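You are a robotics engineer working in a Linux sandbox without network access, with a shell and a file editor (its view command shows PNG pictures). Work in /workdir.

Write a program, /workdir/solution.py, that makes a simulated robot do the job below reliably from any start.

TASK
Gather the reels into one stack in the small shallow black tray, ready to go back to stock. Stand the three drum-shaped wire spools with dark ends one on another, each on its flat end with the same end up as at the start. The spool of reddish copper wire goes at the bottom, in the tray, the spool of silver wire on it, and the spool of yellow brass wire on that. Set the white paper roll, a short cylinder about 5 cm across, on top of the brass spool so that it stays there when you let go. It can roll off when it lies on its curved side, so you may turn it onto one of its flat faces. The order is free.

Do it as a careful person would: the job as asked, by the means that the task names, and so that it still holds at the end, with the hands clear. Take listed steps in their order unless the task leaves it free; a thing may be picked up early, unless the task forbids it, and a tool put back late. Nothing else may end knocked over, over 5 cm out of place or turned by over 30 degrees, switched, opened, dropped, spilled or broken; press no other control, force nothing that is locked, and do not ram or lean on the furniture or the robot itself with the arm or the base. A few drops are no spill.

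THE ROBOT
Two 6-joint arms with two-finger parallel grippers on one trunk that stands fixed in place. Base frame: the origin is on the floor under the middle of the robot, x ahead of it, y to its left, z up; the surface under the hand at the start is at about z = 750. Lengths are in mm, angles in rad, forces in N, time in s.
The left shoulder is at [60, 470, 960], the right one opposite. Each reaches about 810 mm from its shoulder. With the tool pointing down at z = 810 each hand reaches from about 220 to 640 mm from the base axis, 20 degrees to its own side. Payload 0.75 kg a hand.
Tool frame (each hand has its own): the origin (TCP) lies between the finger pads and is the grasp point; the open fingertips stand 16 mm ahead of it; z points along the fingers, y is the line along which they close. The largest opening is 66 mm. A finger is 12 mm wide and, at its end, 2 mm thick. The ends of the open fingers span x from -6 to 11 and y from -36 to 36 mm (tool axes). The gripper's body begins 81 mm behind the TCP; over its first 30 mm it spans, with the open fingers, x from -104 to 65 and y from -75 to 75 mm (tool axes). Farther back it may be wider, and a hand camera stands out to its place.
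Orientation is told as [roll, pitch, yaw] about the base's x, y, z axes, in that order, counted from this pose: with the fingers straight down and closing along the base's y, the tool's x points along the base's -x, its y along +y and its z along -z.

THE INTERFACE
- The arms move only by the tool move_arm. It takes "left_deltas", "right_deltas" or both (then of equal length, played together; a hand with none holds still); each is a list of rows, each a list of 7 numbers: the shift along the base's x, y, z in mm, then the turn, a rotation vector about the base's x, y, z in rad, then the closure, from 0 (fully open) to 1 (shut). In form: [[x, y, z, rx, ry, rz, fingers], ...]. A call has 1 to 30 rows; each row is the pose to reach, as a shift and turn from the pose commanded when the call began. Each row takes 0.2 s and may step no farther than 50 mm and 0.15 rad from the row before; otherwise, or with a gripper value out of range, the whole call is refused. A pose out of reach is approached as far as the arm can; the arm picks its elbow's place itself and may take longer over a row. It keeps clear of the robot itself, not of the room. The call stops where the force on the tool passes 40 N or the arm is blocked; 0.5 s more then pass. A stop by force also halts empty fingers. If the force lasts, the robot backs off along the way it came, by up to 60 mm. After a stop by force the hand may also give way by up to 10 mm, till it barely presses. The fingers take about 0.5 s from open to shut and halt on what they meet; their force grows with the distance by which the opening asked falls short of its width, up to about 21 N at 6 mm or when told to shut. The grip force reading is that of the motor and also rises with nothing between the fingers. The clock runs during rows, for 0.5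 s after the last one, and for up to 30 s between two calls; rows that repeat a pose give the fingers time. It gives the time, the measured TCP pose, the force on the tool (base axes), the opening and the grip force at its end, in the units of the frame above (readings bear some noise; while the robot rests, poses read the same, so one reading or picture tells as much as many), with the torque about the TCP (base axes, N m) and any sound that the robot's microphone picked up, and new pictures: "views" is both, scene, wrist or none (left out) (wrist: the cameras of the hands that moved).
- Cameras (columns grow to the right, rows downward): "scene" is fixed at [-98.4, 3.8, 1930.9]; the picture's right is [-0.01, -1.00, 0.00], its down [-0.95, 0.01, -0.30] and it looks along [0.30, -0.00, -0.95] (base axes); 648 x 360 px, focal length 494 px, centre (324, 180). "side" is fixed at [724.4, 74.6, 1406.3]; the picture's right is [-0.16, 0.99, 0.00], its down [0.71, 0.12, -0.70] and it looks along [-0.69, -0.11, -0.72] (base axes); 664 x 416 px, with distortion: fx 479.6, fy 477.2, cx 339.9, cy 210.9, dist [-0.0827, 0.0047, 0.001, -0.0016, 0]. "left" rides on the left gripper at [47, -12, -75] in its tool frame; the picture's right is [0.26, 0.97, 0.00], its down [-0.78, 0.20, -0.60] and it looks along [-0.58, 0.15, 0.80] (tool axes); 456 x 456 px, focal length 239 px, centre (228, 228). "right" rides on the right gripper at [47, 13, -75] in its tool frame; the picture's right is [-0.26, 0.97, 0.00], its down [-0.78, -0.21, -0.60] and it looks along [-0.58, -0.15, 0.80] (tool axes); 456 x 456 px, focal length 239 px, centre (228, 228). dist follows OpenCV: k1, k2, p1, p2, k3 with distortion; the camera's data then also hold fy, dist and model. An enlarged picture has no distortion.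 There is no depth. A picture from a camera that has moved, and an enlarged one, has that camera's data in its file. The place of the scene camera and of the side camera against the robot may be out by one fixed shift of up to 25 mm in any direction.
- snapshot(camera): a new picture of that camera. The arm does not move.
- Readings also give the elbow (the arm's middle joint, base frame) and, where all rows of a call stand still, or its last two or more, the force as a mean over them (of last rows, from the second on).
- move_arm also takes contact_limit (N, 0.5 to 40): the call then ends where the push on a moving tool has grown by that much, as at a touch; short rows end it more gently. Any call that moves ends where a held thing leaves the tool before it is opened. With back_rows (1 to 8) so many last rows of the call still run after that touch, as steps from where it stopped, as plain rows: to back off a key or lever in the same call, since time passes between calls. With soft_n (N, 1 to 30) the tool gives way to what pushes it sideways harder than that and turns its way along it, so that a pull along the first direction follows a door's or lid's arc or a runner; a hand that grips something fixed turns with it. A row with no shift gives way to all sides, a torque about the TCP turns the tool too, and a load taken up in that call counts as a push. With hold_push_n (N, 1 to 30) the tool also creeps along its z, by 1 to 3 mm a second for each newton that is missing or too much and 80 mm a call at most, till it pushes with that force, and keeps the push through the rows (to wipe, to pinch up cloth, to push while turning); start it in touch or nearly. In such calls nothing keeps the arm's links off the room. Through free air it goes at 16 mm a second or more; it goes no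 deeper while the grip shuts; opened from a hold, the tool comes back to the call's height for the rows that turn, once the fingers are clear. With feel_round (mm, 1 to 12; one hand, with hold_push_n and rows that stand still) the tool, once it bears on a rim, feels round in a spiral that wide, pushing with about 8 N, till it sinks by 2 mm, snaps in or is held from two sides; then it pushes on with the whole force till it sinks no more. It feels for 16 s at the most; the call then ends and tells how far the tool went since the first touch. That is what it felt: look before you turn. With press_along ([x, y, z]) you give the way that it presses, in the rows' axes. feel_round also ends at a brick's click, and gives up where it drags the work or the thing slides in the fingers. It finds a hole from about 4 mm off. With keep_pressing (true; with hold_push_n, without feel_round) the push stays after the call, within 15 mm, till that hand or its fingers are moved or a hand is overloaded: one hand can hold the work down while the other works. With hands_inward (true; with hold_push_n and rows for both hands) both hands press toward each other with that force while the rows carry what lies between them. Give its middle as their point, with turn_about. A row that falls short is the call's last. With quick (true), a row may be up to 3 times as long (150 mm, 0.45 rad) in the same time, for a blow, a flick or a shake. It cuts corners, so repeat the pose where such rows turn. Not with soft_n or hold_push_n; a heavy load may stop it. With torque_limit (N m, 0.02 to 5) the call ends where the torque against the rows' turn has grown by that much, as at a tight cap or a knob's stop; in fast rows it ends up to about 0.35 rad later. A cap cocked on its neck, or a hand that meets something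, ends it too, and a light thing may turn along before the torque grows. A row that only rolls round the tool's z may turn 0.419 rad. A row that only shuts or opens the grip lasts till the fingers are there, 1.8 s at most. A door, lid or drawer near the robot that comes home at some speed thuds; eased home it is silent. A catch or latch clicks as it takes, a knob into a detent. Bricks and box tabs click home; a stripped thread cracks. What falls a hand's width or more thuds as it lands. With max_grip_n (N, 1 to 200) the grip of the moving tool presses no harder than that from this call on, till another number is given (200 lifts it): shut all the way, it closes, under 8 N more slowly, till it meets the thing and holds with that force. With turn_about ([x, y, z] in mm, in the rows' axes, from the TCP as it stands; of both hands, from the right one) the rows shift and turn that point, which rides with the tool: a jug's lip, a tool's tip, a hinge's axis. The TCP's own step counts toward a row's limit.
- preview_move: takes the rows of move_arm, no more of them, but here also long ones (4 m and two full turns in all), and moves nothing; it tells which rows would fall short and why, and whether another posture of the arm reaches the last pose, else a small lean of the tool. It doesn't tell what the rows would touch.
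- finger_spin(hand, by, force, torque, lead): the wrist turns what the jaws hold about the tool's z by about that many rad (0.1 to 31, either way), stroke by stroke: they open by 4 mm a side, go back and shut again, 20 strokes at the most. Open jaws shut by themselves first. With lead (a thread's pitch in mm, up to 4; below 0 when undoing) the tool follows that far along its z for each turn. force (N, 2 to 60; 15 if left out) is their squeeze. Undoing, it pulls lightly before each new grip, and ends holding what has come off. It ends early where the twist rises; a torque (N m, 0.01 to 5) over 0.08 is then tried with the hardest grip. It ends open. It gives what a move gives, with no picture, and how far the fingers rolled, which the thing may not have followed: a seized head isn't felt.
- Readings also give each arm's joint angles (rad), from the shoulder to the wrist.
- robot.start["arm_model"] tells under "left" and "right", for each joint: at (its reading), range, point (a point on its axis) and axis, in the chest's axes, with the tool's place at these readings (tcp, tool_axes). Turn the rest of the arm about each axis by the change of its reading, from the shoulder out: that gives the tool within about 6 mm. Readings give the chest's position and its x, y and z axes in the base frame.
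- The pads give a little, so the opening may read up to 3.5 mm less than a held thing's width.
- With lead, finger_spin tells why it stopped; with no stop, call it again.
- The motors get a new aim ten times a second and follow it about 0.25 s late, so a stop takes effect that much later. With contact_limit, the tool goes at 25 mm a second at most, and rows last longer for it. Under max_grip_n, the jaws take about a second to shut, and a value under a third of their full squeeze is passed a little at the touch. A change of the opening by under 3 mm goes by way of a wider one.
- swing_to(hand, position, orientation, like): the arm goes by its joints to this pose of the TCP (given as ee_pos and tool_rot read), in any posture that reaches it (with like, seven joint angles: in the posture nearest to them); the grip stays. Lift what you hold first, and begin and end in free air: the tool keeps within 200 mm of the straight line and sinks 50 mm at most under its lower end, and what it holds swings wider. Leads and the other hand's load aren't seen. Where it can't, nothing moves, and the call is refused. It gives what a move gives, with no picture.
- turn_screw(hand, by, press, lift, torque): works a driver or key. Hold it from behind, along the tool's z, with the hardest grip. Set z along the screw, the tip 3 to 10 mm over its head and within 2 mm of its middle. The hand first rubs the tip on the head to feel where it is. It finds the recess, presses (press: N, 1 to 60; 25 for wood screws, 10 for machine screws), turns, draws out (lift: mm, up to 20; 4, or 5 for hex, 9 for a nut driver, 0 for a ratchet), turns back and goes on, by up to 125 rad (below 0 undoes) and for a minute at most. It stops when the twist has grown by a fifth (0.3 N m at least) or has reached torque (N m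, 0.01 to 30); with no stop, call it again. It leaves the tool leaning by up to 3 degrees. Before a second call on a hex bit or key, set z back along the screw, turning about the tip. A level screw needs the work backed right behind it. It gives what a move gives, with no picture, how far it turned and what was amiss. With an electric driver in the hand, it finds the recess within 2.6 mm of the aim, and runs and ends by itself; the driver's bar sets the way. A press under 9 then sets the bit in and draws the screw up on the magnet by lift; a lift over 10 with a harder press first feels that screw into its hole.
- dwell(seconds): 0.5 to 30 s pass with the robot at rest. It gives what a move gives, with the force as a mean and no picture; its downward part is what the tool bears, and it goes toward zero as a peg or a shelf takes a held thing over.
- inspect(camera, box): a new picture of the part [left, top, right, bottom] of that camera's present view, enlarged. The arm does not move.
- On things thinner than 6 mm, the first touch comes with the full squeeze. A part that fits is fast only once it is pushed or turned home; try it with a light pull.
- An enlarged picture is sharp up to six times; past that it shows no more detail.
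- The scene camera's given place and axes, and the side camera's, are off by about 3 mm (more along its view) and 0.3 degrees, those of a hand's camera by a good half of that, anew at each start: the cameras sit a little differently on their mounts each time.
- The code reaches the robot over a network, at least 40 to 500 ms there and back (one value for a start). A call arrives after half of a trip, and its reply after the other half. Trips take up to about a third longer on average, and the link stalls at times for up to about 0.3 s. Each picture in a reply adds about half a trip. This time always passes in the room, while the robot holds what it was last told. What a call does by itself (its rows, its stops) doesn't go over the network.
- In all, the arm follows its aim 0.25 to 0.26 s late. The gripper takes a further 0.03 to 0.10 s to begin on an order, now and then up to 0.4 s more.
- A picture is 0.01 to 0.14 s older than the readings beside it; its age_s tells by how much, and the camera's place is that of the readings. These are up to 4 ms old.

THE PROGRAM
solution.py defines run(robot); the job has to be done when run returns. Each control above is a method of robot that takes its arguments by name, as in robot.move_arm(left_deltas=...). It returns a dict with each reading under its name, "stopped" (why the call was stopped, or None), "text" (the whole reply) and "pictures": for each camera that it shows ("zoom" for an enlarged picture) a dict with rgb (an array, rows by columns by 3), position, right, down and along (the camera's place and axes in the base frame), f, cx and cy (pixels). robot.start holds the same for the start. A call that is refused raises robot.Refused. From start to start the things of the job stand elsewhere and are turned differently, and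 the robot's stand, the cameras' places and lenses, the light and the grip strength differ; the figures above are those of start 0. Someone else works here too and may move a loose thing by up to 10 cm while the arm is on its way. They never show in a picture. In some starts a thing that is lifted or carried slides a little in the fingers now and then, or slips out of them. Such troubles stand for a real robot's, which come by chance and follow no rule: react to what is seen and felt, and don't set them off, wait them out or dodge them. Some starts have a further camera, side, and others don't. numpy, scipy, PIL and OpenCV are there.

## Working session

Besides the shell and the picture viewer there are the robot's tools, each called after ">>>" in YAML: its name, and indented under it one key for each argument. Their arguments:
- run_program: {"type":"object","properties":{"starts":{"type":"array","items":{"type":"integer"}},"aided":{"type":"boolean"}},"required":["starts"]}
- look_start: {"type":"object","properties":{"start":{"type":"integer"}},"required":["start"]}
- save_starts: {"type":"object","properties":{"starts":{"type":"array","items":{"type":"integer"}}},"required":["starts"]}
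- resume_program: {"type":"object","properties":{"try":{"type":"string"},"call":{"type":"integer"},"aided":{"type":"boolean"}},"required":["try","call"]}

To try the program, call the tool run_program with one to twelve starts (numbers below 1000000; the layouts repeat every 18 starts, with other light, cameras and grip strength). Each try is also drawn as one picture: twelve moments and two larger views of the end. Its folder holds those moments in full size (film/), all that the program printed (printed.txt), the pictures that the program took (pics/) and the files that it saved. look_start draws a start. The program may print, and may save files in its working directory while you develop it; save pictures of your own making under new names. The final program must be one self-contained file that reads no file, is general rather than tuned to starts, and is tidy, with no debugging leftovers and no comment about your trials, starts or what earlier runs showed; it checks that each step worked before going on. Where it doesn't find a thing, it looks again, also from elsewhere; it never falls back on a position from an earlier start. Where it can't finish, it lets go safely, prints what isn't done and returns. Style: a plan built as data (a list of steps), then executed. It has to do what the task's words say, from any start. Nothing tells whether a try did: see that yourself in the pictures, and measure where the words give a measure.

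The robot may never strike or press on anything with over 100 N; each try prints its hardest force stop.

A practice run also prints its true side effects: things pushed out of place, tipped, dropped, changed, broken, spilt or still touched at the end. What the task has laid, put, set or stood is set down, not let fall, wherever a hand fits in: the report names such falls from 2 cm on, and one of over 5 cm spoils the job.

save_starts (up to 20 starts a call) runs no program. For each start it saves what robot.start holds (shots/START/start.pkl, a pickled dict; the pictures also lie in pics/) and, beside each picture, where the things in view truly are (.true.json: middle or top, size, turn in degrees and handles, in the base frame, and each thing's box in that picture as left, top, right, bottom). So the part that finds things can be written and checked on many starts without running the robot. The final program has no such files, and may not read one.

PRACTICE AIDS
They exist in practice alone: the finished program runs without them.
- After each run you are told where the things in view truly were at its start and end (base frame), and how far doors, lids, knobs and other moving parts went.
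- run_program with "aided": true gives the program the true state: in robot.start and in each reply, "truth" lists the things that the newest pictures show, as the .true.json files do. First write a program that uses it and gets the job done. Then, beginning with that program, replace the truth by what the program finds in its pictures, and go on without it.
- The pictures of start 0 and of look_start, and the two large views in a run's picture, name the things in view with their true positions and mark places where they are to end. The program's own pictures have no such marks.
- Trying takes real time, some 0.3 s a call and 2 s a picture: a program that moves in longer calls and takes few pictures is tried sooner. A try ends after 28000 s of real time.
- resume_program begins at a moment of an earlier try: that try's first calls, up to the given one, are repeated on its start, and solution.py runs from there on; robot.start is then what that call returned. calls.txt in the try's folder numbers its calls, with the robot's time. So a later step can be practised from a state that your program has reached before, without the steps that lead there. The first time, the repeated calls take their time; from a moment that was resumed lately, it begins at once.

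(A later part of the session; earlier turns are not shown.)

View /workdir/runs/010_start28/film.png

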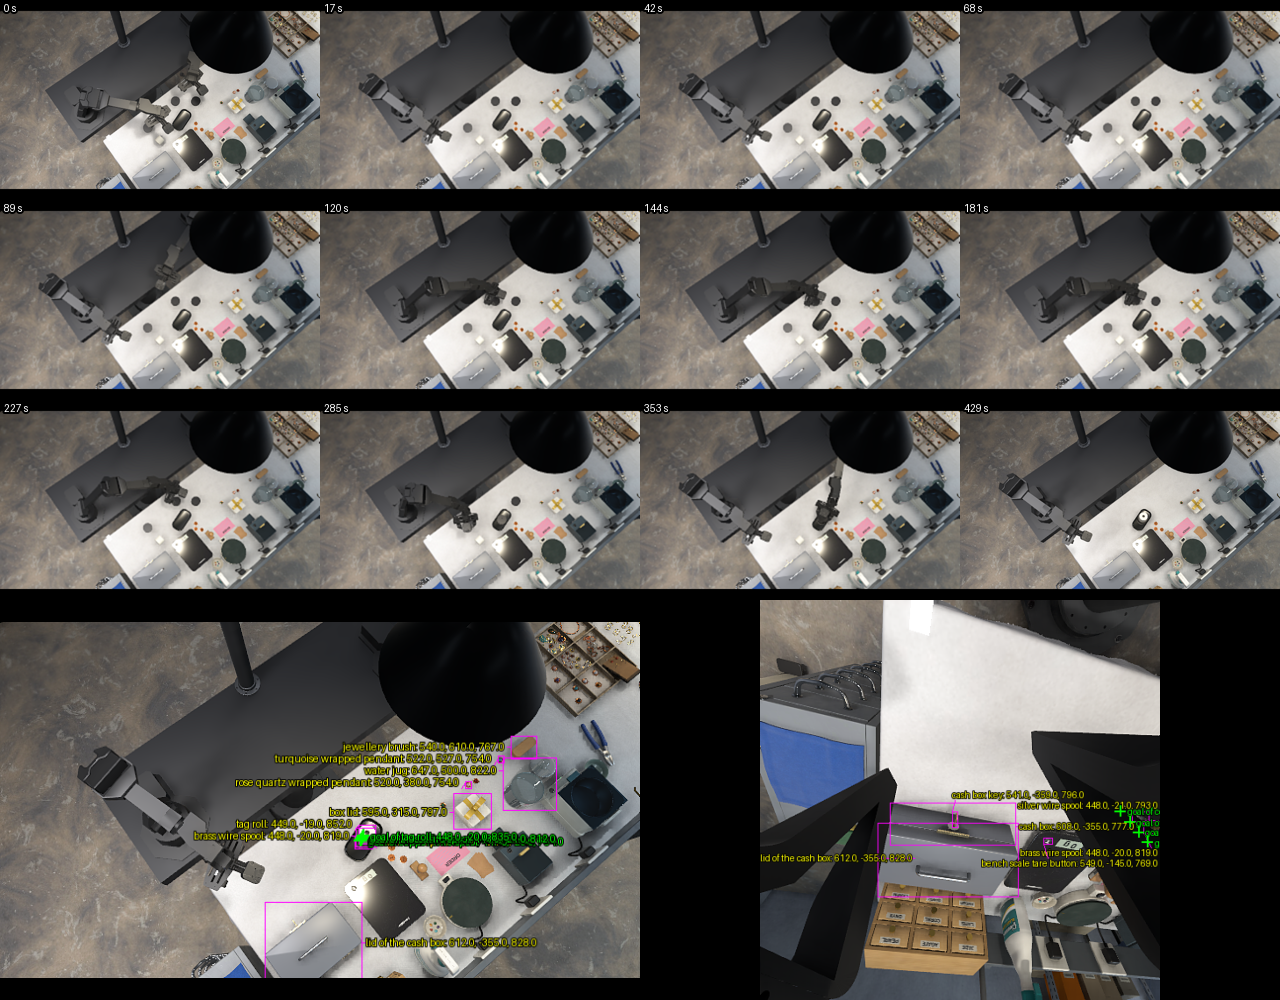

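```bash
cd /workdir; wc -l src/*.py; cat dev/mk.sh; cat src/10_geometry.py; cat src/20_vision.py
```

```text
  225 src/10_geometry.py
  248 src/20_vision.py
  258 src/30_arm.py
  113 src/40_bench.py
  186 src/50_plan.py
  379 src/60_job.py
 1409 total
#!/bin/bash
# mk.sh [extra files]: solution.py from the sources
cd /workdir; cat src/[0-9]*.py "$@" > solution.py; python3 -m py_compile solution.py && wc -l solution.py
import itertools
import math
from dataclasses import dataclass

import cv2
import numpy as np
from scipy import ndimage
from scipy.spatial.transform import Rotation

# Lengths are in mm, angles in rad, forces in N.
TABLE_Z = 750.0
SPOOL_R, SPOOL_H, FLANGE_H, WIRE_R, HUB_R = 29.85, 26.0, 3.0, 25.0, 7.9
ROLL_R, ROLL_L = 25.0, 40.0
TRAY_L, TRAY_W, TRAY_H, TRAY_FLOOR = 150.0, 80.0, 16.0, 4.0
TRAY_CORNER, TRAY_RIM, TRAY_FILLET = 30.0, 1.2, 8.0
UP = np.array([0.0, 0.0, 1.0])


# ---------------------------------------------------------------- geometry

def unit(v):
    return v / np.linalg.norm(v, axis=-1, keepdims=True)


def turn(vector):
    return Rotation.from_rotvec(vector).as_matrix()


def turn_vector(matrix):
    return Rotation.from_matrix(matrix).as_rotvec()


def turn_onto(a, b):
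    """The smallest turn that takes the direction a to the direction b."""
    axis = np.cross(a, b)
    size = np.linalg.norm(axis)
    return turn(axis * math.atan2(size, a @ b) / size) if size > 1e-9 else np.eye(3)


def angle_between(a, b):
    return math.atan2(np.linalg.norm(np.cross(a, b)), a @ b)


def wrap(angle, period=2 * math.pi):
    return (angle + period / 2) % period - period / 2


def ramp(value, good, bad):
    """A cost that is 0 up to good and 1 at bad."""
    return max(0.0, (value - good) / (bad - good)) ** 2


def heading(yaw):
    return np.array([math.cos(yaw), math.sin(yaw), 0.0])


def yaw_of(v):
    return math.atan2(v[1], v[0])


class Pose:
    """A frame: its origin p and its axes, the columns of R."""

    def __init__(self, p=(0, 0, 0), R=np.eye(3)):
        self.p, self.R = np.array(p, float), np.array(R, float)

    def __mul__(self, other):
        return Pose(self.p + self.R @ other.p, self.R @ other.R)

    def inverse(self):
        return Pose(-self.R.T @ self.p, self.R.T)

    def apply(self, points):
        return points @ self.R.T + self.p

    def shifted(self, shift):
        return Pose(self.p + shift, self.R)

    def nudged(self, step):
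        """Shifted by step[:3] and turned about its own origin by step[3:]."""
        return Pose(self.p + step[:3], turn(step[3:]) @ self.R)

    def step_to(self, other):
        return np.r_[other.p - self.p, turn_vector(other.R @ self.R.T)]


FINGERS_DOWN = np.diag([-1.0, 1.0, -1.0])


def tool_axes(yaw, tilt):
    """Tool axes with a level closing line; the fingers lean from straight down toward yaw by tilt."""
    return turn(UP * yaw) @ turn([0.0, -tilt, 0.0]) @ FINGERS_DOWN


# ------------------------------------------------------------------ shapes
# A shape gives, for an eye in its own frame, points on its visible edges, their tangents and their weights.

def ring(radius, z, count, weight):
    a = np.arange(count) * 2 * math.pi / count
    c, s, o = np.cos(a), np.sin(a), np.zeros(count)
    return np.c_[radius * c, radius * s, o + z], np.c_[-s, c, o], o + weight


def joined(parts):
    return tuple(np.concatenate(column) for column in zip(*parts))


def behind_cylinder(points, eye, radius, bottom, top):
    """Which points a cylinder round the z axis hides from the eye."""
    ray = eye - points
    a = (ray[:, :2] ** 2).sum(1) + 1e-9
    b = (ray[:, :2] * points[:, :2]).sum(1)
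    root = np.sqrt(np.maximum(b * b - a * ((points[:, :2] ** 2).sum(1) - (radius - 0.1) ** 2), 0))
    rise = np.where(np.abs(ray[:, 2]) < 1e-6, 1e-6, ray[:, 2])
    t0, t1 = (bottom + 0.1 - points[:, 2]) / rise, (top - 0.1 - points[:, 2]) / rise
    enter = np.maximum.reduce([(-b - root) / a, np.minimum(t0, t1), np.zeros(len(a))])
    leave = np.minimum.reduce([(-b + root) / a, np.maximum(t0, t1), np.ones(len(a))])
    return leave > enter


class Shape:
    cylinders = ()
    darker = 0.0        # how surely its full-weight edges are darker inside than outside, on the bench
    pale = False

    def hides(self, points, eye):
        hidden = np.zeros(len(points), bool)
        for cylinder in self.cylinders:
            hidden |= behind_cylinder(points, eye, *cylinder)
        return hidden

    def edges(self, eye):
        points, tangents, weights = self.all_edges(eye)
        seen = ~self.hides(points, eye)
        return points[seen], tangents[seen], weights[seen]

    def hull(self, spare=0.0):
        return np.vstack([ring(self.radius + spare, side * (self.height / 2 + spare), 24, 0)[0] for side in (-1, 1)])

    def rests(self, point):
        """The ways in which it can rest on a level surface at the point."""
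        lying = [Pose(point + self.radius * UP, turn(yaw * UP) @ turn([0, math.pi / 2, 0]))
                 for yaw in np.arange(12) * math.pi / 12]
        return [[Pose(point + self.height / 2 * UP)], lying]

    def footprint(self, pose):
        """Upright posts that cover it, as rows of x, y, radius and top."""
        axis = pose.R[:, 2]
        lean = np.linalg.norm(axis[:2])
        radius = math.hypot(self.radius, lean * self.height / 4)
        top = pose.p[2] + lean * self.radius + abs(axis[2]) * self.height / 2
        return [(*(pose.p + side * axis * self.height / 4)[:2], radius, top) for side in (-1, 1)]


class Spool(Shape):
    """Its origin is in its middle and z points through the top end."""
    radius, height, darker = SPOOL_R, SPOOL_H, 0.3
    top = SPOOL_H / 2
    cylinders = ((SPOOL_R, top - FLANGE_H, top), (WIRE_R, -top, top), (SPOOL_R, -top, FLANGE_H - top))

    def all_edges(self, eye):
        parts = [ring(HUB_R, self.top, 24, 0.5)]
        for z, face in ((self.top, 1), (self.top - FLANGE_H, -1), (FLANGE_H - self.top, 1), (-self.top, -1)):
            points, tangents, weights = ring(SPOOL_R, z, 72, 1.0)
            crease = (face * (eye[2] - z) > 0) & (((eye - points) * points)[:, :2].sum(1) > 0)
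            parts.append((points, tangents, np.where(crease, 0.4, weights)))
        return joined(parts)


class Roll(Shape):
    """Its origin is in its middle and z is its axis."""
    radius, height, pale = ROLL_R, ROLL_L, True
    cylinders = ((ROLL_R, -ROLL_L / 2, ROLL_L / 2),)

    def all_edges(self, eye):
        parts = [ring(ROLL_R, side * ROLL_L / 2, 80, 1.0) for side in (-1, 1)]
        z = np.linspace(-0.46, 0.46, 22) * ROLL_L
        spread = math.acos(min(1.0, ROLL_R / max(np.linalg.norm(eye[:2]), 1e-6)))
        for side in (-1, 1):
            line = ROLL_R * heading(yaw_of(eye) + side * spread) + np.outer(z, UP)
            parts.append((line, np.tile(UP, (len(z), 1)), np.ones(len(z))))
        return joined(parts)


class Tray(Shape):
    """Its origin is in the middle of its underside and x runs along it."""
    radius, height, darker = TRAY_L / 2, TRAY_H, 0.9

    def __init__(self):
        corner = np.array([TRAY_L / 2 - TRAY_CORNER, TRAY_W / 2 - TRAY_CORNER, 0.0])
        core, outward = [], []
        for k, signs in enumerate([(1, 1, 0), (-1, 1, 0), (-1, -1, 0), (1, -1, 0)]):
            here, following = corner * signs, corner * (-signs[1], signs[0], 0)
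            for a in np.linspace(0, math.pi / 2, 12):
                core.append(here)
                outward.append(heading(k * math.pi / 2 + a))
            for t in np.linspace(0, 1, int(np.linalg.norm(following - here) / 4))[1:-1]:
                core.append(here + t * (following - here))
                outward.append(outward[-1])
        self.outward = np.array(outward)
        self.outline = np.array(core) + TRAY_CORNER * self.outward

    def all_edges(self, eye):
        ray = eye - self.outline - TRAY_H / 2 * UP
        out = (ray * self.outward).sum(1)
        grazed = unit(ray[:, 2:] * self.outward - out[:, None] * UP)
        rim = self.outline - TRAY_RIM * self.outward + (TRAY_H - TRAY_RIM) * UP
        fillet = self.outline + TRAY_FILLET * (UP - self.outward + grazed)
        tangents, near, wall = np.cross(UP, self.outward), out > 0, out > 0.3 * ray[:, 2]
        outline = np.where(near[:, None], fillet, rim + TRAY_RIM * grazed)
        return joined([(outline, tangents, np.where(wall, 0.4, 1.0)),
                       ((rim - TRAY_RIM * grazed)[wall], tangents[wall], np.full(wall.sum(), 0.3))])

    def hull(self, spare=0.0):
        outline = (self.outline + spare * self.outward)[::3]
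        return np.vstack([outline - spare * UP, outline + (TRAY_H + spare) * UP])

    def rests(self, point):
        return [[Pose(point, turn(yaw * UP)) for yaw in np.arange(24) * math.pi / 24]]

    def footprint(self, pose):
        return [(x, y, 2.0, z + TRAY_H) for x, y, z in pose.apply((self.outline - self.outward)[::2])]


SPOOL, ROLL, TRAY = Spool(), Roll(), Tray()


# ------------------------------------------------------------------ vision

# The shares of red, green and blue in each wire, under light that leaves the bench white.
WIRES = {"copper spool": (0.51, 0.31, 0.18), "silver spool": (0.32, 0.335, 0.345), "brass spool": (0.405, 0.365, 0.23)}


def camera_of(picture):
    axes = np.array([picture["right"], picture["down"], picture["along"]]).T
    return Pose(picture["position"], Rotation.from_matrix(axes).as_matrix())


class View:
    """A picture and its camera. mask marks the pixels that may show the thing sought."""

    def __init__(self, picture, camera=None):
        self.camera = camera or camera_of(picture)
        self.focal = picture["f"]
        self.centre = np.array([picture["cx"], picture["cy"]]) - 0.5
        self.rgb = np.asarray(picture["rgb"], np.float32)
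        self.mask = np.zeros(self.rgb.shape[:2], np.uint8)
        self.mask[3:-3, 3:-3] = 1
        r, g, b = np.moveaxis(self.rgb, 2, 0)
        self.grey = cv2.GaussianBlur((r + g + b) / 3, (0, 0), 0.7)
        self.yellow = cv2.GaussianBlur((r + g) / 2 - b, (0, 0), 1.2)
        self.bright = np.percentile(self.grey[::4, ::4], 85)
        self._directions = {}

    def project(self, points):
        local = (points - self.camera.p) @ self.camera.R
        return self.centre + self.focal * local[..., :2] / np.maximum(local[..., 2:], 1.0)

    def shows(self, pixels):
        return self.sample(self.mask, pixels, 0) > 0

    @staticmethod
    def sample(image, pixels, order=1):
        return ndimage.map_coordinates(image, [pixels[..., 1], pixels[..., 0]], order=order, mode="nearest")

    def box(self, points):
        """The part of the picture, shaped like the whole, that shows as much of the points as it can."""
        size, pixels = np.array(self.mask.shape[::-1], float), self.project(points)
        low, high = np.clip(pixels.min(0), 0, size), np.clip(pixels.max(0), 0, size)
        span = size * np.clip(((high - low) / size).max(), 0.2, 1.0)
        corner = np.clip((low + high - span) / 2, 0, size - span)
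        return [int(value) for value in np.r_[corner, corner + span]]

    def cover(self, points, margin):
        """Mask out a convex body, given by its corners, and an angle of margin round it."""
        hull = cv2.convexHull(np.clip(self.project(points), -2e4, 2e4).round().astype(np.int32))
        cv2.fillConvexPoly(self.mask, hull, 0)
        cv2.polylines(self.mask, [hull], True, 0, 2 * round(margin * self.focal) + 1)

    def outline(self, shape, pose, others=()):
        """The shape's edge points that this view shows: own coordinates, pixels, pixel normals, weights."""
        points, tangents, weights = shape.edges(pose.inverse().apply(self.camera.p))
        placed = pose.apply(points)
        pixels = self.project(placed)
        along = unit(self.project(pose.apply(points + 0.1 * tangents)) - pixels + 1e-9)
        seen = self.shows(pixels)
        for other, other_pose in others:
            into = other_pose.inverse()
            seen &= ~other.hides(into.apply(placed), into.apply(self.camera.p))
        normals = np.c_[-along[:, 1], along[:, 0]]
        normals *= np.where(((pixels - self.project(pose.p)) * normals).sum(1) < 0, -1, 1)[:, None]
        return points[seen], pixels[seen], normals[seen], weights[seen]

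    def edges_across(self, pixels, normals, reach, darker, count=4):
        """The strongest edges along each outward normal: their offsets, and strengths from 0 to 1."""
        offsets = np.arange(-reach - 1, reach + 1.01, 0.5)
        sideways = np.c_[normals[:, 1], -normals[:, 0]]
        grid = (pixels[:, None, None] + offsets[:, None, None] * normals[:, None, None]
                + np.array([-1.5, 0.0, 1.5])[:, None] * sideways[:, None, None])
        grey = self.sample(self.grey, grid).mean(2)
        rise = np.gradient(grey, 0.5, axis=1)
        slope = np.hypot(rise, 2 * np.gradient(self.sample(self.yellow, grid).mean(2), 0.5, axis=1))
        strength = slope ** 2 / (slope ** 2 + 3.0 ** 2)
        onto_bench = (rise > 0) * np.clip(np.roll(grey, -2, axis=1) / (0.5 * self.bright), 0, 1) ** 2
        strength *= 1 - darker[:, None] * (1 - onto_bench)
        slope = slope * (grey + 20) ** 1.2
        before, here, after = slope[:, :-2], slope[:, 1:-1], slope[:, 2:]
        peak = (here > before) & (here >= after) & self.shows(grid[:, 1:-1, 1])
        place = offsets[1:-1] + 0.25 * (after - before) / np.maximum(2 * here - before - after, 1e-6)
        strength = strength[:, 1:-1] * peak
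        best = np.argsort(-strength, axis=1)[:, :count]
        return np.take_along_axis(place, best, 1), np.take_along_axis(strength, best, 1)

    def directions(self, blur):
        """For each pixel a complex number: its edge's strength, at twice the angle of the edge's normal."""
        if blur not in self._directions:
            xx = yy = xy = 0
            for image in (self.grey, 2 * self.yellow):
                gy, gx = np.gradient(image)
                xx, yy, xy = xx + gx * gx, yy + gy * gy, xy + gx * gy
            sharp = np.dstack([xx - yy, 2 * xy]) * (self.mask / (xx + yy + 4.0 ** 2))[..., None]
            blurred = cv2.GaussianBlur(sharp, (0, 0), blur) @ np.array([1, 1j], np.complex64)
            self._directions[blur] = blurred / (np.abs(blurred) + 0.4 / blur)
        return self._directions[blur]

    def paleness(self, points):
        """How like white paper the picture is at the points, from 0 to 1."""
        pixels = self.project(points)
        grey, yellow = self.sample(self.grey, pixels) + 1, self.sample(self.yellow, pixels)
        return np.clip((grey / self.bright - 0.45) / 0.3, 0, 1) * np.clip((0.45 - np.abs(yellow) / grey) / 0.15, 0, 1)


@dataclass
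class Fit:
    pose: Pose
    expected: Pose
    support: float = 0.0            # share of the visible outline that lies on edges of the picture
    seen: float = 0.0               # share of the outline that is in view
    information: np.ndarray = 0.0   # what the picture tells of the pose
    score: float = -9.0

    def __lt__(self, other):
        return self.score < other.score


def spread(shift, tilt, spin, height=None):
    """The information matrix of a pose that is known to these standard deviations."""
    return np.diag(1.0 / np.array([shift, shift, height or shift, tilt, tilt, spin]) ** 2)


def settle_shape(view, shape, pose, expected, prior, others, reach):
    """Move the shape from pose till its outline lies on the nearest edges, held near expected by prior."""
    for reach_now, widths, caution in ((reach, reach * np.array([1, 0.7, 0.5, 0.3, 0.2]), 3), (3, (1.2, 1, 0.8), 0)):
        points, pixels, normals, weights = view.outline(shape, pose, others)
        if len(points) < 12:
            return Fit(pose, expected)
        offsets, strengths = view.edges_across(pixels, normals, reach_now, shape.darker * (weights == 1))
        alone = (strengths[:, 0] / (strengths.sum(1) + 1e-6)) ** caution    # lone edges can't be mistaken

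        def across(candidate):
            return ((view.project(candidate.apply(points)) - pixels) * normals).sum(1)

        slopes = np.array([across(pose.nudged(step)) / step.sum()
                           for step in np.diag([0.1, 0.1, 0.1, 0.002, 0.002, 0.002])]).T
        for width in widths:
            misses = offsets - across(pose)[:, None]
            pulls = strengths / (1 + (misses / width) ** 2 / 2) ** 2
            rows = np.arange(len(points)), pulls.argmax(1)
            trust = pulls[rows] * weights * alone / max(width, 1.5) ** 2
            information = (slopes.T * trust) @ slopes
            pull = slopes.T @ (trust * misses[rows]) + prior @ pose.step_to(expected)
            pose = pose.nudged(np.linalg.solve(information + prior, pull))
    agreement = (strengths * np.exp(-0.5 * ((offsets - across(pose)[:, None]) / 0.9) ** 2)).max(1)
    support = float(agreement @ weights / weights.sum())
    seen = min(1.0, weights.sum() / shape.edges(pose.inverse().apply(view.camera.p))[2].sum())
    off = pose.step_to(expected)
    return Fit(pose, expected, support, seen, information, support * min(1.0, 0.6 + seen) - 0.006 * off @ prior @ off)


def fit_shape(view, shape, starts, prior, expected=None, others=(), hops=8):
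    """The best fit from any of starts, held near expected or else its start. Hops take it off neighbouring edges."""
    fits = sorted((settle_shape(view, shape, start, expected or start, prior, others, 8.0) for start in starts),
                  reverse=True)
    best, chance = fits[0], np.random.default_rng(0)
    for fit in (fits * 5)[:5]:
        for _ in range(hops):
            hop = np.linalg.cholesky(np.linalg.inv(fit.information / 40 + prior)) @ chance.standard_normal(6)
            fit = max(fit, settle_shape(view, shape, fit.pose.nudged(hop), fit.expected, prior, others, 6.0))
        best = max(best, fit)
        if best.support > 0.74:
            break
    return best


def starts_near(view, shape, poses, reach):
    """For each of poses, its likeliest shifts of up to reach."""
    count = math.ceil(4 / len(poses))
    return [start for pose in poses for start in search_shape(view, shape, [pose], (reach, reach), count) or [pose]]


def search_shape(view, shape, poses, reach, count):
    """The likeliest places of the shape within reach (in x, in y) of any of poses, in their level plane."""
    distance = np.linalg.norm(poses[0].p - view.camera.p)
    blur = max(1.0, round(2.6 * view.focal / distance) / 2)
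    directions, pitch = view.directions(blur), 1.3 * blur * distance / view.focal
    xs, ys = (np.arange(-half, half + pitch, pitch) for half in reach)
    shifts = np.stack(np.meshgrid(xs, ys, [0.0], indexing="ij"), -1)[:, :, 0]
    tile = max(8, int(0.12 * distance / pitch))
    scores = np.zeros((len(poses), len(xs), len(ys)), np.float32)
    for k, i, j in itertools.product(range(len(poses)), range(0, len(xs), tile), range(0, len(ys), tile)):
        cells = np.s_[i:i + tile, j:j + tile]
        scores[k][cells] = outline_scores(view, directions, shape, poses[k], shifts[cells])
    best = scores.max(0)
    peaks = np.argwhere((best == ndimage.maximum_filter(best, int(14 / pitch) | 1)) & (best > 0.1))
    peaks = sorted(peaks, key=lambda ij: -best[tuple(ij)])[:count]
    return [poses[scores[:, i, j].argmax()].shifted(shifts[i, j]) for i, j in peaks]


def outline_scores(view, directions, shape, pose, shifts):
    """How well the outline matches the edge directions at each of some nearby shifts."""
    centred = pose.shifted(shifts.mean((0, 1)))
    if (centred.p - view.camera.p) @ view.camera.R[:, 2] < 40:
        return 0.0
    points, tangents, weights = (a[::2] for a in shape.edges(centred.inverse().apply(view.camera.p)))
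    outline = view.project(centred.apply(points))
    along = unit(view.project(centred.apply(points + 0.1 * tangents)) - outline + 1e-9)
    pattern = (along[:, 1] - 1j * along[:, 0]) ** 2 * weights
    middles = view.project(pose.p + shifts)
    size = np.linalg.norm(centred.p - view.camera.p) / np.linalg.norm(pose.p + shifts - view.camera.p, axis=2)
    u, v = (np.clip(middles[..., k, None] + 0.5 + size[..., None] * (outline - view.project(centred.p))[:, k],
                    0, view.mask.shape[1 - k] - 1).astype(int) for k in (0, 1))
    shown = view.mask[v, u]
    scores = ((directions[v, u] * shown) @ pattern.conj()).real / np.maximum(shown @ weights, 0.6 * weights.sum())
    return scores * view.paleness(pose.p + shifts + 0.8 * shape.radius * UP) if shape.pale else scores


def wire_colour(view, pose):
    """The name of the wire on a spool, or None if the picture doesn't show it plainly."""
    points = np.vstack([ring(WIRE_R, z, 72, 0)[0] for z in np.linspace(-8, 8, 9)])
    pixels = view.project(pose.apply(points[~SPOOL.hides(points, pose.inverse().apply(view.camera.p))]))
    pixels = pixels[view.shows(pixels)]
    if len(pixels) < 30:
        return None
    white = view.rgb[view.grey >= 0.9 * view.bright].mean(0)
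    colour = np.array([view.sample(channel, pixels).mean() for channel in np.moveaxis(view.rgb, 2, 0)]) / white
    miss, name = min((np.linalg.norm(colour / colour.sum() - shares), name) for name, shares in WIRES.items())
    return name if miss < 0.055 else None


class Fingertips(Shape):
    """The edges of the two fingers that stand out against the bench, in the tool frame."""
    TIP_FRONT, TIP_BACK = np.array([8.55, 0.75, 17.1]), np.array([-1.5, 0.4, 16.2])
    RIDGE, INNER = np.array([0.151, 0.468, -0.871]), np.array([-0.341, 0.094, -0.935])

    def __init__(self, gap):
        self.half = np.array([0.0, gap / 2, 0.0])

    def all_edges(self, eye):
        parts = []
        for start, way, length, count in ((self.TIP_FRONT, self.RIDGE, 30, 24), (self.TIP_BACK, self.INNER, 30, 24),
                                          (self.TIP_FRONT, unit(self.TIP_BACK - self.TIP_FRONT), 8.5, 8)):
            line = self.half + start + np.outer(np.linspace(1.5, length, count), way)
            for mirror in ([1, 1, 1], [1, -1, 1]):
                parts.append((line * mirror, np.tile(way * mirror, (count, 1)), np.ones(count)))
        return joined(parts)

    def bodies(self):
        """The corners of each finger."""
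        flip = np.array([-1, 1, 1])
        corners = np.array([self.TIP_FRONT, self.TIP_BACK, self.TIP_FRONT + 85 * self.RIDGE,
                            self.TIP_FRONT + 80 * self.INNER * flip, self.TIP_BACK + 85 * self.INNER,
                            self.TIP_BACK + 85 * self.RIDGE * flip]) + self.half
        return corners, corners * [1, -1, 1]
```

```bash
cd /workdir; cat src/30_arm.py; cat src/40_bench.py
```

```text
# -------------------------------------------------------------------- arms

LEVER = np.array([1, 1, 1, 200, 200, 200.0])    # weighs turns against shifts
FINE_LEVER = np.array([1, 1, 1, 60, 60, 60.0])
WRIST = 200.0                                   # from the wrist's centre to the TCP
PLATE_FRONT, PLATE_TOP = 182.0, 828.0           # the plate that the arms stand on
FRICTION = np.array([2.0, 19.0, 5.2, 1.5, 2.5, 2.0]) / 1000     # how far each sliding joint trails its aim,
SCATTER = np.array([2.0, 4.0, 4.0, 3.5, 4.0, 4.0]) / 1000       # how unevenly it comes to rest,
SAG = np.array([0.0, 5.0, 2.0, 1.0, 0.0, 0.0]) * 1e-5           # and how far it sags for each mm of its lever
SIDEWAYS, DOWNWARD = np.array([1, 0, 0, 1, 1, 1]), np.array([1, 1, 0, 1, 1, 1])     # the joints for fine moves


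def damped_solve(jacobian, step, damping, lever=LEVER):
    weighted = jacobian.T * lever ** 2
    return np.linalg.solve(weighted @ jacobian + damping ** 2 * np.eye(6), weighted @ step)


def error_effect(jacobian):
    """How an arm's errors, six joint offsets and a shift, move its tool."""
    return np.c_[jacobian, np.eye(6, 3)]


class Chain:
    """The kinematics of one arm, in the base frame."""

    def __init__(self, start, side):
        model = start["arm_model"][side]
        chest = Pose(start["chest position"], np.array(start["chest axes"]).T)
        self.used = [i for i, axis in enumerate(model["axis"]) if np.linalg.norm(axis) > 0.5]
        self.at = np.array(model["at"])[self.used]
        self.limits = np.array(model["range"])[self.used]
        self.points = chest.apply(np.array(model["point"])[self.used])
        self.axes = unit(np.array(model["axis"])[self.used] @ chest.R.T)
        self.tool = chest * Pose(model["tcp"], Rotation.from_matrix(np.array(model["tool_axes"]).T).as_matrix())
        self.shoulder = self.points[1]

    def forward(self, q):
        """The tool's pose and the Jacobian."""
        link, axes, points = Pose(), [], []
        for axis, point, spin in zip(self.axes, self.points, turn(self.axes * (q - self.at)[:, None])):
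            axes.append(link.R @ axis)
            points.append(link.apply(point))
            link = link * Pose(point - spin @ point, spin)
        tool = link * self.tool
        return tool, np.c_[np.cross(axes, tool.p - np.array(points)), axes].T

    def inverse(self, goal, q, rounds=30):
        """Joint angles near q for the goal, and how far they miss it."""
        for _ in range(rounds):
            tool, jacobian = self.forward(q)
            step = tool.step_to(goal)
            miss = np.linalg.norm(step * LEVER)
            if miss < 0.02:
                break
            change = damped_solve(jacobian, step, 2.0 + 0.3 * miss)
            q = q + change * min(1.0, 0.4 / np.abs(change).max())
        return q, miss

    def reach(self, pose):
        """From the shoulder to the wrist."""
        return pose.p - WRIST * pose.R[:, 2] - self.shoulder

    def bearing(self, point):
        return yaw_of(point - self.shoulder)

    def twist(self, pose):
        """How far the tool's heading is turned from the way that the arm points."""
        return wrap(yaw_of(pose.R[:, 1]) - math.pi / 2 - self.bearing(pose.p))

    def posture(self, pose):
        """Joint angles for the pose with the wrist bent down, and how far they miss it."""
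        q = self.at.copy()
        q[0] += self.axes[0, 2] * wrap(yaw_of(self.reach(pose)) - self.bearing(self.points[4]))
        q[1:] = 0.4, 1.3, 0.0, 1.3, self.twist(pose) * np.sign(self.axes[5] @ -self.tool.R[:, 2])
        q, miss = self.inverse(pose, q)
        if q[4] < 0:
            q[3:] = q[3] + math.pi, -q[4], q[5] + math.pi
        return wrap(q), miss


class Lag:
    """A Kalman filter of how far the tool rests from its aim.

    The unknowns are the shift and turn of the command that the aim was counted from, then each joint's sag and friction.
    """
    DRIFT = np.diag(np.r_[0.3 / LEVER, np.array([0, 2, 2, 4, 4, 0]) * 1e-6, np.zeros(6)]) ** 2

    def __init__(self):
        self.values = np.r_[np.zeros(6), SAG, FRICTION]
        self.covariance = np.diag(np.r_[30 / LEVER, 0.2 * SAG, 0.12 * FRICTION] ** 2)

    @staticmethod
    def terms(tool, jacobian, way):
        command = np.eye(6)
        command[3:, 3:] = tool.R
        return np.c_[command, jacobian * jacobian[2], jacobian * way]

    def aim(self, tool, jacobian, way):
        return tool.nudged(self.terms(tool, jacobian, way) @ self.values)

    def learn(self, tool, jacobian, aim, way):
        """way tells how each joint slid last; one that didn't slide may rest anywhere within its friction."""
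        to_joints = damped_solve(jacobian, np.eye(6), 10.0)
        terms = to_joints @ self.terms(tool, jacobian, way)
        miss = to_joints @ tool.step_to(aim) - terms @ self.values
        noise = np.diag((SCATTER + 2 * FRICTION * (way == 0)) ** 2)
        self.covariance += self.DRIFT
        gain = self.covariance @ terms.T @ np.linalg.inv(terms @ self.covariance @ terms.T + noise)
        self.values += gain @ miss
        self.covariance -= gain @ terms @ self.covariance

    def restart(self):
        """The robot has taken the measured pose for its command."""
        self.values[:6] = self.covariance[:6] = self.covariance[:, :6] = 0.0


class Arm:
    """Moves one hand, leading each joint by the friction and the weight that hold it back."""

    def __init__(self, robot, side):
        self.robot, self.side = robot, side
        self.chain, self.lag = Chain(robot.start, side), Lag()
        self.errors = np.zeros(9)
        self.closure, self.parked = 0.0, False
        self.held, self.grip = None, Pose()     # what it holds, and where in the tool frame
        self.take(robot.start)
        self.aim, self.q_seen = self.read, self.q
        self.lag.learn(self.read, self.jacobian, self.aim, np.zeros(6))
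        self.picture = robot.start["pictures"][side]
        self.mount = self.given_mount = self.read.inverse() * camera_of(self.picture)
        self.mount_support = 0.0

    def take(self, reply):
        side = self.side
        axes = Rotation.from_euler("xyz", reply[side + "_tool_rot"]).as_matrix() @ FINGERS_DOWN
        self.q = np.array(reply[side + "_joint angles"])[self.chain.used]
        self.gap = reply[side + "_finger_gap"]
        self.take_pose(Pose(reply[side + "_ee_pos"], axes))

    def take_pose(self, read):
        self.read = read
        self.q = self.chain.inverse(read, self.q, 3)[0]
        self.jacobian = self.chain.forward(self.q)[1]

    @property
    def pose(self):
        """The best estimate of where the tool truly is."""
        return self.read.nudged(error_effect(self.jacobian) @ self.errors)

    def rows(self, aims):
        return {self.side + "_deltas": [[*map(float, self.aim.step_to(aim)), self.closure] for aim in aims]}

    def send(self, aims, **options):
        reply = self.robot.move_arm(**self.rows(aims), **options)
        self.take(reply)
        self.aim = aims[-1]
        if reply["stopped"]:
            self.aim = self.read
            self.lag.restart()
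        return reply["stopped"]

    def reaches(self, poses):
        return "fall short" not in self.robot.preview_move(**self.rows(poses))["text"]

    def set_fingers(self, closure):
        self.closure = closure
        return self.send([self.aim] * 4)

    def move(self, *goals, pace=30.0):
        """Go straight through the goals, pace mm a row, and tell why it stopped, if it did."""
        path, q, jacobian = [self.q], self.q, self.jacobian
        for start, goal in zip((self.pose,) + goals, goals):
            step = start.step_to(goal)
            count = max(1, math.ceil(np.linalg.norm(step[:3]) / pace), math.ceil(np.linalg.norm(step[3:]) / 0.1))
            for k in range(1, count + 1):
                for _ in range(2):
                    reading = start.nudged(step * k / count).nudged(-error_effect(jacobian) @ self.errors)
                    q = self.chain.inverse(reading, q, 4)[0]
                    jacobian = self.chain.forward(q)[1]
                path.append(q)
        return self.follow(np.array(path), free=True)

    def creep(self, goal, joints):
        """A short move by only some of the joints; the others stay stuck, and so add nothing to the scatter."""
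        for _ in range(2):
            q = self.q
            for _ in range(3):
                read, jacobian = self.chain.forward(q)
                step = read.nudged(error_effect(jacobian) @ self.errors).step_to(goal)
                q = q + damped_solve(jacobian * joints, step, 2.0, FINE_LEVER)
            joints = np.abs(q - self.q) > 0.002
        count = 1 + math.ceil(np.linalg.norm(goal.p - self.pose.p) / 6)
        return self.follow(np.linspace(self.q, np.where(joints, q, self.q), count + 1), free=False)

    def follow(self, path, free):
        """Lead the joints along a path. free says that nothing is in the way, so that the lag can be learnt."""
        path = np.vstack([path[:1]] + [np.linspace(a, b, 2 + int(np.abs(b - a).max() / 0.17))[1:]
                                       for a, b in zip(path, path[1:])])
        ways = np.clip(np.diff(path, axis=0) / 0.0004, -1, 1)
        aims = [self.lag.aim(*self.chain.forward(q), way) for q, way in zip(path[1:], ways)]
        aims = spaced([self.aim] + aims + aims[-1:] * 2)
        for part in np.array_split(np.arange(len(aims)), math.ceil(len(aims) / 30)):
            stopped = self.send([aims[k] for k in part])
            if stopped:
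                return stopped
        if free:
            last_run = np.cumprod(ways[::-1] == np.sign(ways[-1]), axis=0) * np.diff(path, axis=0)[::-1]
            self.lag.learn(self.read, self.jacobian, self.aim, ways[-1] * (np.abs(last_run.sum(0)) > 2 * SCATTER))
        return None

    def masked(self, picture):
        view = View(picture, self.pose * self.mount)
        for finger in Fingertips(self.gap).bodies():
            view.cover(self.pose.apply(finger), 0.014)
        return view

    def view(self, points=None):
        """A new picture from the hand's camera, enlarged round the points, with the fingers masked out."""
        picture = take_picture(self.robot, self.side, View(self.picture, self.pose * self.mount), points)
        self.take_pose(camera_of(picture) * self.given_mount.inverse())
        return self.masked(picture)

    def calibrate(self):
        """Find the camera's true place on the hand from where it sees the fingertips."""
        view = View(take_picture(self.robot, self.side), self.given_mount)
        starts = [Pose([x, y, 0]) for x in (-3, 0, 3) for y in (-2, 0, 2)]
        fit = fit_shape(view, Fingertips(self.gap), starts, spread(2.5, 0.003, 0.003), Pose())
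        if fit.support > max(self.mount_support, 0.5):
            self.mount, self.mount_support = fit.pose.inverse() * self.given_mount, fit.support


class SceneCamera:
    def __init__(self, robot):
        self.robot, self.whole = robot, View(robot.start["pictures"]["scene"])

    def view(self, points=None):
        """A new picture, enlarged round the points, with the robot's base plate masked out."""
        view = View(take_picture(self.robot, "scene", self.whole, points))
        view.cover(np.array([(x, y, PLATE_TOP) for x in (0, PLATE_FRONT) for y in (-560, 560)]), 0.0)
        return view


def take_picture(robot, camera, whole=None, points=None):
    if points is None:
        return robot.snapshot(camera=camera)["pictures"][camera]
    return robot.inspect(camera=camera, box=whole.box(points))["pictures"]["zoom"]


def spaced(aims):
    """The aims after the first, with more put in where a step would be too long for one row."""
    rows = []
    for before, after in zip(aims, aims[1:]):
        step = before.step_to(after)
        count = math.ceil(max(np.linalg.norm(step[:3]) / 48, np.linalg.norm(step[3:]) / 0.14, 1))
        rows += [before.nudged(step * k / count) for k in range(1, count + 1)]
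    return rows


# ------------------------------------------------------------------- bench

FAR = 1e5
ROBOT_BASE = [(PLATE_FRONT - 10 - FAR, 0.0, FAR, PLATE_TOP - 10), (60.0, 470.0, 100.0, 1000.0), (60.0, -470.0, 100.0, 1000.0)]
CLUTTER_TOP = 855.0     # what stands beyond the things of the job is taken to be this high
ARM_DOUBT = np.array([0.015, 0.012, 0.015, 0.035, 0.035, 0.07, 5.0, 5.0, 5.0])
FIT_FLOOR = np.array([0.25, 0.25, 0.4, 0.008, 0.008, 0.008])


@dataclass(eq=False)
class Thing:
    name: str
    shape: Shape
    pose: Pose = None       # None while it isn't known
    last: Pose = None       # where it was before that
    base: "Thing" = None    # what it has been set on
    askew: bool = False     # it stands off the middle of that

    @property
    def seat(self):
        """The middle of the face on which the next thing is to stand."""
        return self.pose.p + (TRAY_FLOOR if self.shape is TRAY else self.shape.height / 2) * UP

    def pile(self):
        """It and all that it stands on, from the top down."""
        return [self] + (self.base.pile() if self.base else [])

    def forget(self):
        self.pose, self.last, self.base, self.askew = None, self.pose or self.last, None, False


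def hand_points(gap):
    """Points on the outside of the fingers, the gripper's body and its camera, in the tool frame."""
    points = []
    for back in (0, 6, 12, 20, 30, 42, 56, 72, 90):
        for x in (-2 - 0.37 * back, 4, 9 + 0.27 * back):
            for y in (gap / 2 + 0.1 * back, min(gap / 2 + 2 + 0.54 * back, 75)):
                points += [(x, y, 17 - back), (x, -y, 17 - back)]
    points += [(x, y, z) for x in np.linspace(-104, 65, 7) for y in np.linspace(-75, 75, 6) for z in (-81, -111)]
    points += [(65, y, -60) for y in (-35, 0, 35)]
    return np.array(points + [(x, y, -WRIST) for x in (-60, 60) for y in (-60, 60)])


def clearance(points, posts):
    """The least distance from the points to upright posts, given as rows of x, y, radius and top."""
    posts = np.array(posts)
    beside = np.hypot(points[:, :1] - posts[:, 0], points[:, 1:2] - posts[:, 1]) - posts[:, 2]
    return np.maximum(beside, points[:, 2:] - posts[:, 3]).min()


class Bench:
    """A Kalman filter of where the things stand and of how far each arm is from its readings."""

    def __init__(self, arms, things):
        self.arms, self.things = arms, things
        ends = np.cumsum([9] * len(arms) + [6] * len(things))
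        self.slots = dict(zip(arms + things, map(slice, np.r_[0, ends], ends)))
        self.covariance = np.diag(np.r_[np.tile(ARM_DOUBT, len(arms)), np.ones(6 * len(things))] ** 2)
        self.farthest = 380.0

    def known(self, without=()):
        return [thing for thing in self.things if thing.pose is not None and thing not in without]

    def put(self, thing, pose, information):
        """Enter a thing anew."""
        slot = self.slots[thing]
        self.covariance[slot] = self.covariance[:, slot] = 0.0
        self.covariance[slot, slot] = np.linalg.inv(information)
        thing.pose, self.farthest = pose, max(self.farthest, pose.p[0])

    def loosen(self, arm):
        """Allow for the play and the bending that the arm's way since its last picture has brought."""
        way = np.linalg.norm(arm.q - arm.q_seen)
        joints = np.arange(6) + self.slots[arm].start
        self.covariance[joints, joints] += min(0.0005 + 0.02 * math.sqrt(way) / 3, 0.007) ** 2
        arm.q_seen = arm.q

    def relation(self, arm, thing):
        """How each unknown moves the thing in the eyes of the arm's camera."""
        lever = np.eye(6)
        lever[:3, 3:] = np.cross(np.eye(3), thing.pose.p - arm.pose.p).T
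        relation = np.zeros((6, len(self.covariance)))
        relation[:, self.slots[arm]] = -lever @ error_effect(arm.jacobian)
        relation[:, self.slots[thing]] = np.eye(6)
        return relation

    def doubt(self, arm, thing):
        relation = self.relation(arm, thing)
        return relation @ self.covariance @ relation.T

    def learn(self, arm, thing, fit):
        relation = self.relation(arm, thing)
        noise = np.linalg.inv(fit.information / 16 + spread(1000, 10, 10)) + np.diag(FIT_FLOOR ** 2)
        gain = self.covariance @ relation.T @ np.linalg.inv(self.doubt(arm, thing) + noise)
        change = gain @ thing.pose.step_to(fit.pose)
        self.covariance -= gain @ relation @ self.covariance
        for other in self.arms:
            other.errors = other.errors + change[self.slots[other]]
        for other in self.known():
            other.pose = other.pose.nudged(change[self.slots[other]])

    def posts(self, without=()):
        """What a hand has to keep clear of."""
        return ROBOT_BASE + [post for thing in self.known(without) for post in thing.shape.footprint(thing.pose)]

    def clutter(self):
        """The part of the bench that lies beyond the things of the job."""
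        return [(self.farthest + 50 + FAR, 0.0, FAR, CLUTTER_TOP)]

    def occluders(self, thing):
        return [(other.shape, other.pose) for other in self.known([thing]) if other.shape.cylinders]
```

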